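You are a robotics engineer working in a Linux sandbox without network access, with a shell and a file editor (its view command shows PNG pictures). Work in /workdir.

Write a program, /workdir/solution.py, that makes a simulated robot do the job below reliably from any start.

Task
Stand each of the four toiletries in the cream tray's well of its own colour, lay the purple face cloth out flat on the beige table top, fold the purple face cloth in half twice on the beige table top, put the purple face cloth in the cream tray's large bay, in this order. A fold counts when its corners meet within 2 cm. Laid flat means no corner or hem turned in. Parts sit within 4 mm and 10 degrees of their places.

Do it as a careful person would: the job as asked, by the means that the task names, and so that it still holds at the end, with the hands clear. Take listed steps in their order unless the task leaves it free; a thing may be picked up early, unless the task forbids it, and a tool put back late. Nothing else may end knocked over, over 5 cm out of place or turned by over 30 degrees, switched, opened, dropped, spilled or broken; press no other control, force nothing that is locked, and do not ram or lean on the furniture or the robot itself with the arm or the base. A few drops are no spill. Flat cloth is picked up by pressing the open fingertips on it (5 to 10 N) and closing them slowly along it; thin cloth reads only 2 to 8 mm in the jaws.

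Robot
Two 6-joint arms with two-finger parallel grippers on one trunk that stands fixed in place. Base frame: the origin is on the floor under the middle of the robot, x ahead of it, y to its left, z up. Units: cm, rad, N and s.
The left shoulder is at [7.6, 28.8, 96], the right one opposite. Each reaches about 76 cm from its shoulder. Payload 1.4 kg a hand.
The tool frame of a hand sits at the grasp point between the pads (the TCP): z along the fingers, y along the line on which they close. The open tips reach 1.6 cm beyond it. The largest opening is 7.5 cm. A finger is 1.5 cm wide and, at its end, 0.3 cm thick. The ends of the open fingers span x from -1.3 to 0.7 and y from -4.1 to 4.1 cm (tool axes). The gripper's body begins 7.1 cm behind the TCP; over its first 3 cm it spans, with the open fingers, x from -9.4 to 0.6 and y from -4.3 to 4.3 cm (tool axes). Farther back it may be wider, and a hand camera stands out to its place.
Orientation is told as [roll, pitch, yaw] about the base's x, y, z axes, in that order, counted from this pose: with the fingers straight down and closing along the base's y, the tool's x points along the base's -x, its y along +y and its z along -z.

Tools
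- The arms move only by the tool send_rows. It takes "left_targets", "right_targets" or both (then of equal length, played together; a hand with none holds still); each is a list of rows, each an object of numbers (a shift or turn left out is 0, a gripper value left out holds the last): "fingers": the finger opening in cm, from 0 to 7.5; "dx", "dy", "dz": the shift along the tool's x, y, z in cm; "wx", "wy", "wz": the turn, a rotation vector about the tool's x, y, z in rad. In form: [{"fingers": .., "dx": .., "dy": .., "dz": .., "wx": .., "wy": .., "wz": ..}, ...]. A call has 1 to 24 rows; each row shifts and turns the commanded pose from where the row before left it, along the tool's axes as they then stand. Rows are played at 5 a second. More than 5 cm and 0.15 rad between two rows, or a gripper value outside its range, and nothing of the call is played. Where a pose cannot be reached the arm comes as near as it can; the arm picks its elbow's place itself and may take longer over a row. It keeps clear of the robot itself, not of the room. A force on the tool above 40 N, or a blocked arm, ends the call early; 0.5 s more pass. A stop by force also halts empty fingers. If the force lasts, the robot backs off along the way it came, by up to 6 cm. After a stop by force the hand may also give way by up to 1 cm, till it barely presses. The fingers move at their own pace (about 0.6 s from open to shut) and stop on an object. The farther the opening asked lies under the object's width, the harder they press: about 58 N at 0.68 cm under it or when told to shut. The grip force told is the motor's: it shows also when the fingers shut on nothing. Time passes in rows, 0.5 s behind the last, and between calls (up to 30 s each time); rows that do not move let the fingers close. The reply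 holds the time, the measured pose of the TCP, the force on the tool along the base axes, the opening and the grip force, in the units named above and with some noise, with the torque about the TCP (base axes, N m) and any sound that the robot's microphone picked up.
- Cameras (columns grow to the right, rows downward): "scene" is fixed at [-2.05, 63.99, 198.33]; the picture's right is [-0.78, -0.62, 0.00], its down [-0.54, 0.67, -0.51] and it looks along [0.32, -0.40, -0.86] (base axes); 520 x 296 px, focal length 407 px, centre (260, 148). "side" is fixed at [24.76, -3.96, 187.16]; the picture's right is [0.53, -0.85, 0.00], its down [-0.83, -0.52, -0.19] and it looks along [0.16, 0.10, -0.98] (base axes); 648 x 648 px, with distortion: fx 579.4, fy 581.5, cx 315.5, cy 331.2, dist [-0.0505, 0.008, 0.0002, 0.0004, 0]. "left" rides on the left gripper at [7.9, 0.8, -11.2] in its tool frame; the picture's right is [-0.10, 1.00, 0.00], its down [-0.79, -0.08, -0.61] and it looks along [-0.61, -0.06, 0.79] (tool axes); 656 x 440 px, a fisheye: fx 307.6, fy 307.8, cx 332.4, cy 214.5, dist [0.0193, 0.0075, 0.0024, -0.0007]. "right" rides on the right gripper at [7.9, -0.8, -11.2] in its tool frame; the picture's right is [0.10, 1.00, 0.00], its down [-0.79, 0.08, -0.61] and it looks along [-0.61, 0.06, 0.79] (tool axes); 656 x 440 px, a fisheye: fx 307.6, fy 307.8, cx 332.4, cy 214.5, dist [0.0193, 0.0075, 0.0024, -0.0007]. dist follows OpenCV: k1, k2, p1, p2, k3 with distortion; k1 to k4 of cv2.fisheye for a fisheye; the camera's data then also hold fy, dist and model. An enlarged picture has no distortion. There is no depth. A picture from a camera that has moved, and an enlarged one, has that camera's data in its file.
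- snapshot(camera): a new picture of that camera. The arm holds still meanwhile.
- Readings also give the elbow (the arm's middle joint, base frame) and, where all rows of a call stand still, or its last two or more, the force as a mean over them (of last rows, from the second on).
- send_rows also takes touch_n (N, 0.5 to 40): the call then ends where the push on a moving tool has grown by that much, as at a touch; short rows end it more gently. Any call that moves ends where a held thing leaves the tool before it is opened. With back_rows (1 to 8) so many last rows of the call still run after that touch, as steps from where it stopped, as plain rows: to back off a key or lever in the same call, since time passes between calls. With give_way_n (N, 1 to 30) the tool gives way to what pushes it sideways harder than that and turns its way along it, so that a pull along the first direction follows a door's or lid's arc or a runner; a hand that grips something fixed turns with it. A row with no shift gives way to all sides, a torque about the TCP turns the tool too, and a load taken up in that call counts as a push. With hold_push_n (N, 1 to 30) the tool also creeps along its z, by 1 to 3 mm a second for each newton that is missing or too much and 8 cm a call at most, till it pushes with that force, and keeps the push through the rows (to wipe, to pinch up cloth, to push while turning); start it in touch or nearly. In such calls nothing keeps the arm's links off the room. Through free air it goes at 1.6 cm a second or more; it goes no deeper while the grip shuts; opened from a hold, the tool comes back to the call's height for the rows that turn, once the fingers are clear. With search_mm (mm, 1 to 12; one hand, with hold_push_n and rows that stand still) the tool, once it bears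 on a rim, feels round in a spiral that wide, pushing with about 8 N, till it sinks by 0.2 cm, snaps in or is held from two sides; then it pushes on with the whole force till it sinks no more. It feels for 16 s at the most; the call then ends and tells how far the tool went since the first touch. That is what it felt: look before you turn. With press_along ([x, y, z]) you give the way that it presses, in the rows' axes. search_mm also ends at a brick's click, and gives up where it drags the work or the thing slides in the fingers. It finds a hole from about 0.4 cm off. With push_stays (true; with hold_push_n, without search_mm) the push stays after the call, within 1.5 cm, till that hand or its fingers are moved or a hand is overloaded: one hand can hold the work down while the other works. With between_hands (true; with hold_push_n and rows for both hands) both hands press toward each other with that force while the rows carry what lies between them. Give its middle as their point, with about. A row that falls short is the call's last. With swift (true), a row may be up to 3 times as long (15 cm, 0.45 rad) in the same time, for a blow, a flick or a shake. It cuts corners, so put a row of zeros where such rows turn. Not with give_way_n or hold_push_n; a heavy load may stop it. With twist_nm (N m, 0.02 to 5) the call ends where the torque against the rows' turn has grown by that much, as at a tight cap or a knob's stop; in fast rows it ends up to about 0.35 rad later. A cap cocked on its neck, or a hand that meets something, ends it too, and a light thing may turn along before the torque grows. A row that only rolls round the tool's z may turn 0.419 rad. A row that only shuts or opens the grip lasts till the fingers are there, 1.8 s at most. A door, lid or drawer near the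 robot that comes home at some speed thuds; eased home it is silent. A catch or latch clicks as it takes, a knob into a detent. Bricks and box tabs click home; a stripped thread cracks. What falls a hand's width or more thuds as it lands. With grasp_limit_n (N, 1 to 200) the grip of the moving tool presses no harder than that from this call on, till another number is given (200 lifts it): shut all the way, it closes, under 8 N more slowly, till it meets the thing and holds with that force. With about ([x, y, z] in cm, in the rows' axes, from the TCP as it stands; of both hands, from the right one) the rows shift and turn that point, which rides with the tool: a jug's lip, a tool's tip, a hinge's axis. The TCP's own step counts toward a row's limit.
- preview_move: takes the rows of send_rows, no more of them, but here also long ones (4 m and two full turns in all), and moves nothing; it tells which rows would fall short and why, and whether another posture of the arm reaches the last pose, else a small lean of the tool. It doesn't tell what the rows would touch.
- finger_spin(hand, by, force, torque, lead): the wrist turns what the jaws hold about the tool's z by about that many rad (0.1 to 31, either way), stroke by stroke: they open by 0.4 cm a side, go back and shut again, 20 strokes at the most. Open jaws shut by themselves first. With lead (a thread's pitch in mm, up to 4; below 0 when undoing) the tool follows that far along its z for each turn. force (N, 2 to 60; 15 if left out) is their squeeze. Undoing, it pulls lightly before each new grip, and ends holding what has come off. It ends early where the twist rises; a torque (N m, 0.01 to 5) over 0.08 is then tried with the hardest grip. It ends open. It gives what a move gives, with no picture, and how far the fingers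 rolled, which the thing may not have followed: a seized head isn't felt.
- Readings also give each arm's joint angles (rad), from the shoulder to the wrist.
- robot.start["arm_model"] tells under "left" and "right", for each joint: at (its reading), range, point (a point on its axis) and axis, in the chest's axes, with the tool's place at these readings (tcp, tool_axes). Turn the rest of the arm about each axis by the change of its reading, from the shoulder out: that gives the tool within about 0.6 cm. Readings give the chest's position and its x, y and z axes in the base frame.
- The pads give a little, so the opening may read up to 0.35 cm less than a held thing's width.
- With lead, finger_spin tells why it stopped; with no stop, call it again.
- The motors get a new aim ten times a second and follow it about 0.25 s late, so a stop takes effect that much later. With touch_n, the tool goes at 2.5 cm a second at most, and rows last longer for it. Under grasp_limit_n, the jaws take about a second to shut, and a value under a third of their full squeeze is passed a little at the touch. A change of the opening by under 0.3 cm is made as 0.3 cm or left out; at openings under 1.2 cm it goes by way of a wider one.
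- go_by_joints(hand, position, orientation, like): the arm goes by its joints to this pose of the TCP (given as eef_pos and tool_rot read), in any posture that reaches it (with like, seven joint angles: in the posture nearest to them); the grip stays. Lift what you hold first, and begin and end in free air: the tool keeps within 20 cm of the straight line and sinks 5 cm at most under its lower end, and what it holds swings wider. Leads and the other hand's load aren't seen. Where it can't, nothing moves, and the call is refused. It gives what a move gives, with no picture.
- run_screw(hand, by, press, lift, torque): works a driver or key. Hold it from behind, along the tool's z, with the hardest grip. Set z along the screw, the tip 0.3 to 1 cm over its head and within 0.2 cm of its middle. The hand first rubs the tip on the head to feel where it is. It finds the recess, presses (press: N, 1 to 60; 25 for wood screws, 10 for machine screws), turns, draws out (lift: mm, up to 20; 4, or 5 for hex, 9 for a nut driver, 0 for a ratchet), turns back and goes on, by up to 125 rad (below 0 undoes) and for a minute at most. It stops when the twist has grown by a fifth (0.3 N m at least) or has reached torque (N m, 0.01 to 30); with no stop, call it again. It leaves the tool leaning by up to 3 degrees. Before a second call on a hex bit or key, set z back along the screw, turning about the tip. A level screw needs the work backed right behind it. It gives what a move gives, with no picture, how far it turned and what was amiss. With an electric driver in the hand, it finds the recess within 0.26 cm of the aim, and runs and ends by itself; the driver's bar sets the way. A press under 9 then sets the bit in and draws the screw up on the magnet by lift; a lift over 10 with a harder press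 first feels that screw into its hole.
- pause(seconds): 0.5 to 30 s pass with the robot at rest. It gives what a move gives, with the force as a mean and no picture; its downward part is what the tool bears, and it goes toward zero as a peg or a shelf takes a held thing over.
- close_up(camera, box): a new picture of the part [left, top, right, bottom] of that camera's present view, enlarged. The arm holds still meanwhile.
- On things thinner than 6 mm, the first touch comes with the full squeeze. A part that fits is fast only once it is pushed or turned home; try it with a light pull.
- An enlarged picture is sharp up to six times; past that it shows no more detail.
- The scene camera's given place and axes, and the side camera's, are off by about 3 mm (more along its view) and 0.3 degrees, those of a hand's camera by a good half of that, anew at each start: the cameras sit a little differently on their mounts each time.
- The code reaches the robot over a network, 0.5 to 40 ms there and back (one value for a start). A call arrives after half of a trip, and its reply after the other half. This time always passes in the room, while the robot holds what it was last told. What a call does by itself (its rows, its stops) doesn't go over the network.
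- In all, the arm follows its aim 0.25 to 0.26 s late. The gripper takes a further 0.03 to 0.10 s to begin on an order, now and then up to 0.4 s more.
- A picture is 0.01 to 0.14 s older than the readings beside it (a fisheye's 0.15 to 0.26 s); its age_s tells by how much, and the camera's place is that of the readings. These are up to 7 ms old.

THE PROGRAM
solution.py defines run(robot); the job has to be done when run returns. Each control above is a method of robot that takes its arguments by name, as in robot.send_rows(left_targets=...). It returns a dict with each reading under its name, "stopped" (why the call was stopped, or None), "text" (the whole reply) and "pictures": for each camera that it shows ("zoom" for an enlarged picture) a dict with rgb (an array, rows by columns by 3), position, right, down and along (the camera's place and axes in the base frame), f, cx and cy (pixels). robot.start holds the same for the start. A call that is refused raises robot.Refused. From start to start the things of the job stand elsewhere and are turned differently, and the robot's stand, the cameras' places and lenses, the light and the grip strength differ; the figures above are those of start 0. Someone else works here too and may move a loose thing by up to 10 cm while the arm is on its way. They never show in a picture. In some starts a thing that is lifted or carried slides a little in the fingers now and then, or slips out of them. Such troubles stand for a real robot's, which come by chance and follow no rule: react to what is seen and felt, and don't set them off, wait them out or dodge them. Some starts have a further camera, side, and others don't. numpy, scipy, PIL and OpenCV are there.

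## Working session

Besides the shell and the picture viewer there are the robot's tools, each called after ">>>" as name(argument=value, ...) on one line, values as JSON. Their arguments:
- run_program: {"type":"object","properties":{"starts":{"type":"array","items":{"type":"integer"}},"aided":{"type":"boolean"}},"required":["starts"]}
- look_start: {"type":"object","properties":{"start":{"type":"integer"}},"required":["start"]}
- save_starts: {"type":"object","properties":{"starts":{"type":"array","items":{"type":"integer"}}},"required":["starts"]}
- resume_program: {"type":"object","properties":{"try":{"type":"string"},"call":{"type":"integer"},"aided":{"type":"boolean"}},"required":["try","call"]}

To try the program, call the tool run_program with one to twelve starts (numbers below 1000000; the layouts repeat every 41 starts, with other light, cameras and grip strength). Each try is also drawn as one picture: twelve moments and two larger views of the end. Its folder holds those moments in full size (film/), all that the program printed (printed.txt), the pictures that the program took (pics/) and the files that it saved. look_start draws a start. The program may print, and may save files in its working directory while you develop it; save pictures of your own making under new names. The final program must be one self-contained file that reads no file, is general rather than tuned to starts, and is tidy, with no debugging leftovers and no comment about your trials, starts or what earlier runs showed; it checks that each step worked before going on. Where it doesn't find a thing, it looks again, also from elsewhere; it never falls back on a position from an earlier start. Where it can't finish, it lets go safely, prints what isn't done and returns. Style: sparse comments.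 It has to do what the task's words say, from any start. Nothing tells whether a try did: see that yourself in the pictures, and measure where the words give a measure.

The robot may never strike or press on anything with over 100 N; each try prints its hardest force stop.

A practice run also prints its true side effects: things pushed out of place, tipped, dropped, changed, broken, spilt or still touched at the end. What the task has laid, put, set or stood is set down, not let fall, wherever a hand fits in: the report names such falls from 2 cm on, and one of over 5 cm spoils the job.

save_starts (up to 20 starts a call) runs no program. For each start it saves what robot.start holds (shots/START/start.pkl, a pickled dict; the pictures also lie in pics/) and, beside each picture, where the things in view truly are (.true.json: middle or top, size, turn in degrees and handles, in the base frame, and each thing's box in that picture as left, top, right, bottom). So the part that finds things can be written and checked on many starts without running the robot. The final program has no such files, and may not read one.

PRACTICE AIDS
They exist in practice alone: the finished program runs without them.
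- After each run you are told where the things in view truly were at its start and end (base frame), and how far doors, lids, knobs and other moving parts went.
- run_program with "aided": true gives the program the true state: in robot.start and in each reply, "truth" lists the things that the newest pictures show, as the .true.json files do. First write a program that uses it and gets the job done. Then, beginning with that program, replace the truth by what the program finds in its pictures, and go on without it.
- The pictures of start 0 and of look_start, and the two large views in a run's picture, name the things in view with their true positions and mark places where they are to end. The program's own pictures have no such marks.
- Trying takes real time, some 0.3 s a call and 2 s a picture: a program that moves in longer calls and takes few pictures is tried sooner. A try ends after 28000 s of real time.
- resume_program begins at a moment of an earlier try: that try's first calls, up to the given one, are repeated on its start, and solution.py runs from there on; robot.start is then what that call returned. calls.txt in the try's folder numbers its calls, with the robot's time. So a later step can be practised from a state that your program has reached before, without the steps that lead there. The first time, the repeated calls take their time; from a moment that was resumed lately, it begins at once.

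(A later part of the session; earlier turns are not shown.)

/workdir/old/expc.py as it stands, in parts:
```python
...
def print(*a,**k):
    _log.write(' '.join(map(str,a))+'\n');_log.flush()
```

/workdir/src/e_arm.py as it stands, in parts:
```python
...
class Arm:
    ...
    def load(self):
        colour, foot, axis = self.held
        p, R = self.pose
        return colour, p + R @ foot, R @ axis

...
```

View /workdir/view/m.png

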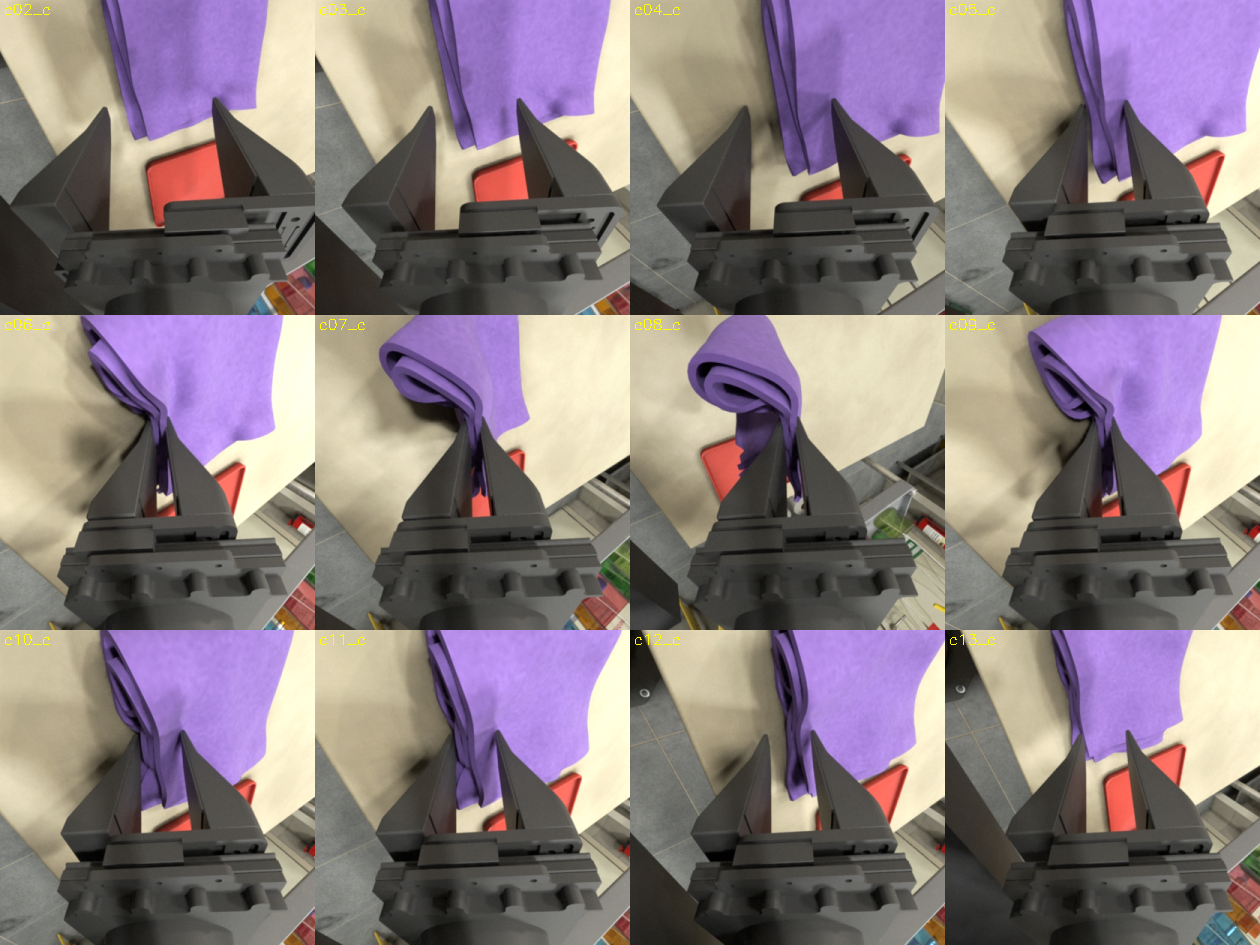

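```bash
cd /workdir
cat dev/fakecloth.py dev/t3.py; python3 - <<'E'
import pickle
L=pickle.load(open('/workdir/dev/layouts.pkl','rb'));print(type(L), L[0] if not isinstance(L,dict) else list(L.items())[0])
E
sed -n 1,140p src/c_world.py
```

```text
src=open('/workdir/dev/fake.py').read().split("if __name__")
exec(src[0])
RealOutline=Outline
class FO:
    found=True
    def __init__(s,P):
        P=np.array(P,float);s.ring=np.concatenate([np.linspace(a,b,int(norm(b-a)/.2),endpoint=False) for a,b in zip(P,np.roll(P,-1,0))]);s.seen=np.ones(len(s.ring),bool);s.centre=P.mean(0);s.area=cv2.contourArea(P.astype(np.float32))
        s.corners=[Corner(s.ring,s.seen,norm(s.ring-p).argmin(),.2) for p in P]
    nearest=Outline.nearest;box=Outline.box
def fsetup(k):
    rb,bot,l=setup(k);W=bot.world;W.loose={};W.filled=set(TOILETRIES)
    bot.look=lambda a:V
    send=bot.send
    def s2(rows,**k):
        for r in rows.values():
            for x in r:
                if x.get('fingers')==0:x['fingers']=1.0
        return send(rows,**k)
    bot.send=s2
    bot.play({bot.left:[(np.array([26,36,98.]),tool(0.))],bot.right:[(np.array([20,-30,98.]),tool(0.))]})
    return rb,bot,l
hem_shift=lambda *a:0.0
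if __name__=='__main__':
  for k in map(int,sys.argv[1:]) if sys.argv[1:] else range(41):
    rb,bot,l=fsetup(k);W=bot.world;C=np.array(l['cloth'])[:,:2];cl=Cloth(bot,C.mean(0));t0=time.time()
    out=['%.1f'%best_place(bot,W.pose('red'))[0]]
    def wrapm(obj,name,tag):
        f=getattr(obj,name)
        def g(*a):
            out.append(tag(*a));return f(*a)
        setattr(obj,name,g)
    lean=lambda R:'%d'%np.degrees(np.arccos(min(1,-R[2,2])))
    wrapm(cl.tray,'slide',lambda g:'slide%s'%(g-W.pose('red'))[:2].round())
    wrapm(cl.flattener,'spread',lambda *a:'spread');wrapm(cl.flattener,'draw_over',lambda *a:'draw'+'H'*a[2])
    wrapm(cl.folder,'first_fold',lambda o,g:'F1(%s)'%','.join(lean(R) for _,R in g.values()))
    wrapm(cl.folder,'second_fold',lambda p:'F2(%s%s%+d)'%(p[1].name[0],lean(p[5]),p[3][1].round()))
    wrapm(cl.folder,'stow',lambda p:'stow(%s%s in%d body%d q%d c%.1f)'%(p[1].name[0],lean(p[4]),np.degrees(bearing(p[3])),np.degrees(bearing(p[6])),np.degrees(wrap(bearing(p[6])-W.pose('kit')[2])),p[0]))
    try:
        cl.tray.make_room(FO([C[3],C[2],C[1],C[0]+[0,6]]));p=best_place(bot,W.pose('red'))[1]
        cl.tray.make_room(FO(np.array([[-1,-1],[1,-1],[1,1],[-1,1]])*14.75+p))
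    except Trouble as e:out.append('TROUBLE '+str(e))
    cl.tray.slides=9
    room,p=best_place(bot,W.pose('red'));out.append('%.1f'%room);h=14.75
    sq=np.array([[-1,-1],[1,-1],[1,1],[-1,1]])
    def shapes():
        yield [C[3],C[2],C[1],C[0]+[0,6]]
        yield np.array([[2,14],[-1,-14],[16,-14],[20,0]])+p
        yield np.array([[-1,-1],[1,-1],[1,.8],[-.5,1]])*h+p
        yield sq*h+p
        yield sq*[7.6,h]+p-[7.1,0]
        yield sq*7.8+p-[7.1,0]+[0,7*np.sign(cl.open_corners[0][1]-p[1])]
        yield sq*7.8+placed(W.pose('kit'),[BAY_X,0])
    for P in shapes():
        o=FO(P);Outline=lambda *a,**k:o
        try:
            cl.centre=o.centre
            if cl.step():out.append('DONE')
        except Trouble as e:out.append('TROUBLE '+str(e))
    try:
        for _ in range(2):cl.tray.put_back()
        bot.park(*bot.arms)
    except Trouble as e:out.append('TROUBLE '+str(e))
    print(k,p,*out,round(rb.t),'%.0fs'%(time.time()-t0),flush=True)
src=open('/workdir/dev/fakecloth.py').read().split("if __name__=='__main__':\n  for")
exec(src[0])
for k in map(int,sys.argv[1:]):
    rb,bot,l=fsetup(k);W=bot.world;C=np.array(l['cloth'])[:,:2];cl=Cloth(bot,C.mean(0))
    pose=W.pose('red');print(k,'red',pose,'table',W.pose('table'),'kit',W.pose('kit'),'leaf',W.leaflet,'score',best_place(bot,pose))
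    square=pose[2]-wrap(pose[2],np.pi/2)
    limit = min(W.pose('table')[1] - TABLE_SIZE[1] / 2 + 4.8, pose[1])
    goals = [[pose[0], y, square] for y in np.linspace(pose[1], limit, 6)[1:]] + [[x, pose[1], square] for x in (58,60,62,64, 67)]
    for g in np.array(goals):
        print('  ',g,best_place(bot,g),len(cl.tray.grips(g)))
<class 'dict'> (0, {'leaf': array([81., 25.,  0.]), 'tray': [49.3, 29.2, -165.0], 'red': [np.float64(36.975), np.float64(-26.4), -83.0], 'table': [64.5, 23.0, 74.0], 'cloth': [[67.7, -21.0, 74.3], [76.3, -13.6, 74.3], [67.5, -33.0, 74.3], [52.9, -21.9, 74.4]]})


def sides(half, count, inset):
    """Points along the four sides of a rectangle, with their outward directions."""
    points, outward = [], []
    for axis, sign in itertools.product((0, 1), (-1, 1)):
        side = np.zeros((count, 2))
        side[:, axis] = sign * half[axis]
        side[:, 1 - axis] = np.linspace(-1, 1, count) * (half[1 - axis] - inset)
        points.append(side)
        outward.append(np.tile(np.eye(2)[axis] * sign, (count, 1)))
    return np.concatenate(points), np.concatenate(outward)


def circle(count):
    return toward(np.linspace(0, 2 * np.pi, count, endpoint=False))


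def kit_rim(count):
    points, outward = sides(KIT_HALF - 0.12, count, 1.5)
    return np.r_[points, points[:count] * [0, 1] + [5.75, 0]], np.r_[outward, outward[:count]]


def well(colour):
    return np.array([WELL_X, TOILETRIES[colour][2]])


def across(axis):
    u = unit(np.cross(axis, [1.0, 0, 0] if abs(axis[0]) < 0.7 else [0, 1.0, 0]))
    return np.array([u, np.cross(axis, u)])


def cylinder(colour, foot, axis, margin):
    r, h, _ = TOILETRIES[colour]
    ring = foot + circle(12) @ across(axis) * (r + margin)
    return np.concatenate([ring + axis * s for s in (-margin, h / 2, h + margin)])


def strength(view, colour):
    weights = {'green': (-0.7, 1, -0.3), 'pink': (0.3, -1, 0.7), 'orange': (0, 1, -1), 'blue': (-1, 0, 1),
               'red': (1, -1, 0), 'purple': (0, -1, 1)}
    return view.rgb @ np.array(weights[colour], np.float32)


def best_pose(layers, corner, yaws):
    """Where a flat pattern scores highest. Layers: (map at 1 cm a cell from `corner`, points in the thing's frame)."""
    best, pad = (-1e9, None), 26
    layers = [(np.pad(m, pad), points) for m, points in layers]
    rows, cols = np.array(layers[0][0].shape) - 2 * pad
    for yaw in yaws:
        total = np.zeros((rows, cols), np.float32)
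        for m, points in layers:
            for i, j in np.round(placed(np.array([pad, pad, yaw]), points)).astype(int):
                total += m[i:i + rows, j:j + cols] / len(points)
        i, j = np.unravel_index(total.argmax(), total.shape)
        if total[i, j] > best[0]:
            best = total[i, j], np.array([corner[0] + i, corner[1] + j, yaw])
    return best


def find_table(views):
    """The table's middle: where a bright, warm rectangle of its size ends on all sides."""
    xy, total = np.stack(np.mgrid[-5:130:0.5, -75:135:0.5], -1), 0
    size = (2 * TABLE_SIZE).astype(int)
    for view, axis, sign in itertools.product(views, (0, 1), (-1, 1)):
        warmth = np.log(np.maximum(view.at(view.raw, lifted(xy, TABLE_Z)) @ [1, 0.5, -1], 0) + 15)
        fall = np.nan_to_num(np.clip(np.roll(warmth, 2 * sign, axis) - np.roll(warmth, -2 * sign, axis), -0.6, 0.9))
        fall = ndimage.uniform_filter1d(fall, size[1 - axis], 1 - axis, mode='constant')
        total = total + np.roll(fall, -sign * size[axis] // 2, axis)
    total = np.where((np.abs(xy - [60, 30]) < [14, 30]).all(-1), blur(total, 1.0), -9)
    return xy[np.unravel_index(total.argmax(), total.shape)]


def find_leaflet(views, table):
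    """The pose of the leaflet on the table's far half, from the outline and the print of its sloping face."""
    xy = table[:2] + np.stack(np.mgrid[-8:40:0.5, -62:62:0.5], -1)
    heights, steps = [0, 3, 8, 13, 18, 23, LEAFLET_HEIGHT], []
    for view in views:
        light = np.log(blur(view.raw, 0.7) + 8)
        shades = np.where(view.hidden[..., None], np.nan, np.dstack([light.mean(2), 2.5 * (light[..., 2] - light[..., 0])]))
        cuts = np.array([view.at(shades, lifted(xy, TABLE_Z + h)) for h in heights])
        steps.append([np.tanh(norm(np.roll(cuts, 1, axis) - np.roll(cuts, -1, axis)) / 0.12) for axis in (1, 2)])
    steps, (depth, width) = np.nansum(steps, 0) / (np.isfinite(steps).sum(0) + 0.3), LEAFLET_HALF
    behind = (xy[..., 0] > table[0] + 8) & (np.abs(xy[..., 1] - table[1]) < 38)
    layers = [(9.0 * behind, np.zeros((1, 2)))]
    for h, ahead, aside in zip(heights, *steps):
        row = np.c_[np.full(21, LEAFLET_SLOPE * h - depth), np.linspace(-1, 1, 21) * width]
        if h == 0:
            layers += [(1.5 * np.maximum(ahead - aside, 0), row), (-0.5 * (ahead + aside), row - [2, 0])]
        elif h == LEAFLET_HEIGHT:
            layers += [(np.maximum(ahead - aside, 0), row)]
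        else:
            layers += [(0.5 * aside, row[::20]), (-0.15 * (ahead + aside), row[::20] * [1, 1.1]), (0.25 * blur(ahead + aside, 3), row[1:-1])]
    return best_pose([(blur(m, 1.0)[::2, ::2], points) for m, points in layers], xy[0, 0], rad(np.arange(-30, 31, 2)))[1]


class World:
    """A Kalman estimate of each arm's joint offsets and camera mount, and of the places of table and trays."""
    SLOT = {'left': 0, 'right': 12, 'table': 24, 'kit': 27, 'red': 30}
    SIZE = 33
    SLACK = np.array([0.006, 0.004, 0.004, 0.004, 0.006, 0.005])

    def __init__(self, table):
        arm = [0.008, 0.008, 0.008, 0.04, 0.035, 0.05] + [0.003] * 3 + [0.18] * 3
        self.cov = np.diag(np.square(arm + arm + [2.5, 2.5, 0.002] + [1.0] * 6))
        self.x = np.zeros(self.SIZE)
        self.x[24:26] = table
        self.known, self.filled = set(), set()
        self.loose = {}
        self.leaflet = None

    def pose(self, name, x=None):
        return (self.x if x is None else x)[self.SLOT[name]:][:3].copy()

    def offsets(self, name):
        return self.x[self.SLOT[name]:][:6]

    def put(self, name, pose, doubt=(1.0, 1.0, 0.05)):
        k = slice(self.SLOT[name], self.SLOT[name] + 3)
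        self.x[k], self.cov[k], self.cov[:, k] = pose, 0, 0
        self.cov[k, k] = np.diag(np.square(doubt))
        self.known.add(name)

    def seat(self, colour):
        return lifted(placed(self.pose('kit'), well(colour)), FLOOR_Z)

    def toiletries(self):
        """Foot and axis of each toiletry that is known and in no hand."""
        return {**self.loose, **{colour: (self.seat(colour), UP) for colour in self.filled}}

    def on_table(self, xy):
        return -box_distance(within(self.pose('table'), xy), TABLE_SIZE / 2)

    def ground(self, xy):
        trays = [(self.pose(n), half) for n, half in (('kit', KIT_HALF), ('red', RED_HALF)) if n in self.known]
        return FLOOR_Z if any(box_distance(within(pose, xy), half) < 0 for pose, half in trays) else TABLE_Z

    def digest(self, arm, view):
        """Corrects the view's place from the edges that it shows, and learns from them."""
        fit = Fit(self, arm, view)
```

```bash
cd /workdir && python3 - <<'E'
import pickle,numpy as np
L=pickle.load(open('/workdir/dev/layouts.pkl','rb'))
for k,l in L.items():
    if k>40:break
    t=l['tray'];a=np.radians(t[2]);bay=np.array(t[:2])-4.3*np.array([np.cos(a),np.sin(a)])
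    print(k,'kit',t,'bay',bay.round(),'red',np.round(l['red'],0),'front',l['table'][0]-40,'right',l['table'][1]-61,'leaf',np.round(l['leaf'][:2]))
E
sed -n 140,175p src/c_world.py
```

```text
0 kit [49.3, 29.2, -165.0] bay [53. 30.] red [ 37. -26. -83.] front 24.5 right -38.0 leaf [81. 25.]
1 kit [40.5, 56.8, -103.0] bay [41. 61.] red [ 34.  -6. -75.] front 19.5 right -23.0 leaf [78. 49.]
2 kit [42.5, 34.0, 16.0] bay [38. 33.] red [ 32. -16. -70.] front 19.5 right -33.0 leaf [74. 26.]
3 kit [39.9, 57.6, -90.0] bay [40. 62.] red [  33.  -11. -106.] front 19.5 right -23.0 leaf [76. 46.]
4 kit [42.4, 38.4, -169.0] bay [47. 39.] red [ 34. -20. -95.] front 19.5 right -33.0 leaf [77. 45.]
5 kit [46.2, 29.8, 10.0] bay [42. 29.] red [ 31. -22. -88.] front 19.5 right -33.0 leaf [76. 38.]
6 kit [43.0, 37.5, -79.0] bay [42. 42.] red [ 37. -28. -90.] front 19.5 right -43.0 leaf [75. 29.]
7 kit [40.0, 38.2, 12.0] bay [36. 37.] red [ 34. -12. -67.] front 19.5 right -28.0 leaf [75. 48.]
8 kit [37.8, 44.5, -81.0] bay [37. 49.] red [  30.  -19. -100.] front 14.5 right -33.0 leaf [70. 44.]
9 kit [44.1, 62.8, -85.0] bay [44. 67.] red [ 33.  -1. -77.] front 19.5 right -18.0 leaf [78. 42.]
10 kit [42.9, 34.6, -81.0] bay [42. 39.] red [ 34. -29. -73.] front 19.5 right -43.0 leaf [76. 24.]
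11 kit [48.0, 39.6, 6.0] bay [44. 39.] red [  36.  -27. -101.] front 24.5 right -38.0 leaf [82. 31.]
12 kit [37.9, 51.9, 9.0] bay [34. 51.] red [ 30. -15. -94.] front 14.5 right -28.0 leaf [72. 36.]
13 kit [46.7, 30.0, -74.0] bay [46. 34.] red [ 36. -33. -97.] front 24.5 right -48.0 leaf [83. 14.]
14 kit [42.0, 26.5, -99.0] bay [43. 31.] red [ 36. -25. -81.] front 19.5 right -43.0 leaf [76. 20.]
15 kit [40.1, 48.5, -78.0] bay [39. 53.] red [  28.  -11. -102.] front 14.5 right -28.0 leaf [71. 31.]
16 kit [43.0, 55.3, -89.0] bay [43. 60.] red [ 36.  -8. -88.] front 19.5 right -23.0 leaf [78. 39.]
17 kit [40.5, 57.1, -99.0] bay [41. 61.] red [ 34. -10. -77.] front 19.5 right -23.0 leaf [77. 36.]
18 kit [45.6, 38.9, 9.0] bay [41. 38.] red [ 34. -23. -91.] front 24.5 right -38.0 leaf [79. 29.]
19 kit [35.1, 59.0, -78.0] bay [34. 63.] red [ 30. -13. -96.] front 14.5 right -28.0 leaf [72. 41.]
20 kit [46.9, 44.2, -87.0] bay [47. 48.] red [ 33. -16. -99.] front 19.5 right -33.0 leaf [77. 44.]
21 kit [43.6, 64.5, -68.0] bay [42. 68.] red [ 35.  -5. -74.] front 19.5 right -18.0 leaf [75. 48.]
22 kit [41.7, 42.9, 168.0] bay [46. 42.] red [ 31. -12. -87.] front 19.5 right -28.0 leaf [77. 33.]
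23 kit [40.1, 57.9, -80.0] bay [39. 62.] red [ 34. -13. -98.] front 19.5 right -28.0 leaf [75. 35.]
24 kit [42.9, 50.1, 179.0] bay [47. 50.] red [ 30. -14. -76.] front 14.5 right -28.0 leaf [72. 38.]
25 kit [50.6, 34.2, -167.0] bay [55. 35.] red [ 36. -26. -74.] front 24.5 right -38.0 leaf [82. 22.]
26 kit [48.3, 31.1, -172.0] bay [53. 32.] red [ 36. -24. -86.] front 24.5 right -38.0 leaf [82. 32.]
27 kit [48.9, 56.3, -5.0] bay [45. 57.] red [ 40.  -5. -82.] front 24.5 right -18.0 leaf [82. 43.]
28 kit [46.8, 28.7, -80.0] bay [46. 33.] red [ 37. -38. -87.] front 24.5 right -48.0 leaf [80. 28.]
29 kit [36.1, 52.0, -80.0] bay [35. 56.] red [ 26. -13. -92.] front 14.5 right -28.0 leaf [71. 33.]
30 kit [36.9, 34.4, 161.0] bay [41. 33.] red [ 31. -18. -88.] front 14.5 right -33.0 leaf [72. 36.]
31 kit [45.7, 47.8, -4.0] bay [41. 48.] red [ 40. -20. -85.] front 24.5 right -33.0 leaf [81. 25.]
32 kit [45.1, 40.8, 169.0] bay [49. 40.] red [ 33. -21. -91.] front 19.5 right -33.0 leaf [78. 43.]
33 kit [41.9, 42.3, 73.0] bay [41. 38.] red [ 31. -21. -96.] front 19.5 right -33.0 leaf [78. 38.]
34 kit [35.6, 52.6, -101.0] bay [36. 57.] red [ 30. -13. -97.] front 14.5 right -28.0 leaf [72. 29.]
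35 kit [39.2, 40.5, -92.0] bay [39. 45.] red [  34.  -26. -109.] front 19.5 right -43.0 leaf [78. 22.]
36 kit [47.5, 30.4, -80.0] bay [47. 35.] red [ 36. -34. -88.] front 24.5 right -48.0 leaf [82. 16.]
37 kit [41.3, 41.0, -95.0] bay [42. 45.] red [ 30. -20. -76.] front 14.5 right -38.0 leaf [72. 22.]
38 kit [38.9, 37.0, 1.0] bay [35. 37.] red [  33.  -20. -109.] front 19.5 right -33.0 leaf [78. 31.]
39 kit [38.3, 53.0, -24.0] bay [34. 55.] red [ 28. -15. -80.] front 14.5 right -28.0 leaf [71. 49.]
40 kit [49.5, 24.3, 78.0] bay [49. 20.] red [ 36. -26. -87.] front 24.5 right -38.0 leaf [82. 25.]
        fit = Fit(self, arm, view)
        for colour, foot, axis in [(c, *at) for c, at in self.toiletries().items()] + ([arm.load()] if arm.held else []):
            view.hidden |= view.covered(cylinder(colour, foot, axis, 0.3))
        fit.table_edges()
        for name in ('kit', 'red'):
            if name not in self.known or fit.misses(name):
                pose = self.search(view, name)
                if pose is not None:
                    self.put(name, pose)
                    fit = Fit(self, arm, view)
                    fit.table_edges()
        for reach in (12, 6, 3):
            fit.solve(fit.lines + fit.tray_edges('kit', reach) + fit.tray_edges('red', reach), reach / 4)
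        n = self.SIZE
        self.x, self.cov, arm.slack = fit.x[:n], fit.cov[:n, :n], fit.x[n:]
        view.fit = fit
        view.confirms = {name for name in self.known if fit.agreement(name) > 0.5}
        return view

    def from_leaflet(self, xy, z=TABLE_Z):
        """Distance to the leaflet, which leans back from its foot."""
        if self.leaflet is None:
            return np.full(np.shape(xy)[:-1], 99.0)
        local = within(self.leaflet, xy)
        ahead = 0.9 * (LEAFLET_SLOPE * (z - TABLE_Z) - LEAFLET_HALF[0] - local[..., 0])
        return np.maximum(np.maximum(ahead, z - TABLE_Z - LEAFLET_HEIGHT - 0.5), np.abs(local[..., 1]) - LEAFLET_HALF[1] - 1)

    def clearance(self, points, ignore=()):
        """Distance from each point to the nearest thing above the table top."""
        xy, z = points[..., :2], points[..., 2]

        def prism(aside, top):
            return norm(np.maximum(np.stack([aside, z - top], -1), 0)) + np.minimum(np.maximum(aside, z - top), 0)

        gaps = [prism(xy[..., 0] - PLATE[0], PLATE[2]), self.from_leaflet(xy, z)]
        beside = within(self.pose('table'), xy) + TABLE_SIZE / 2
```

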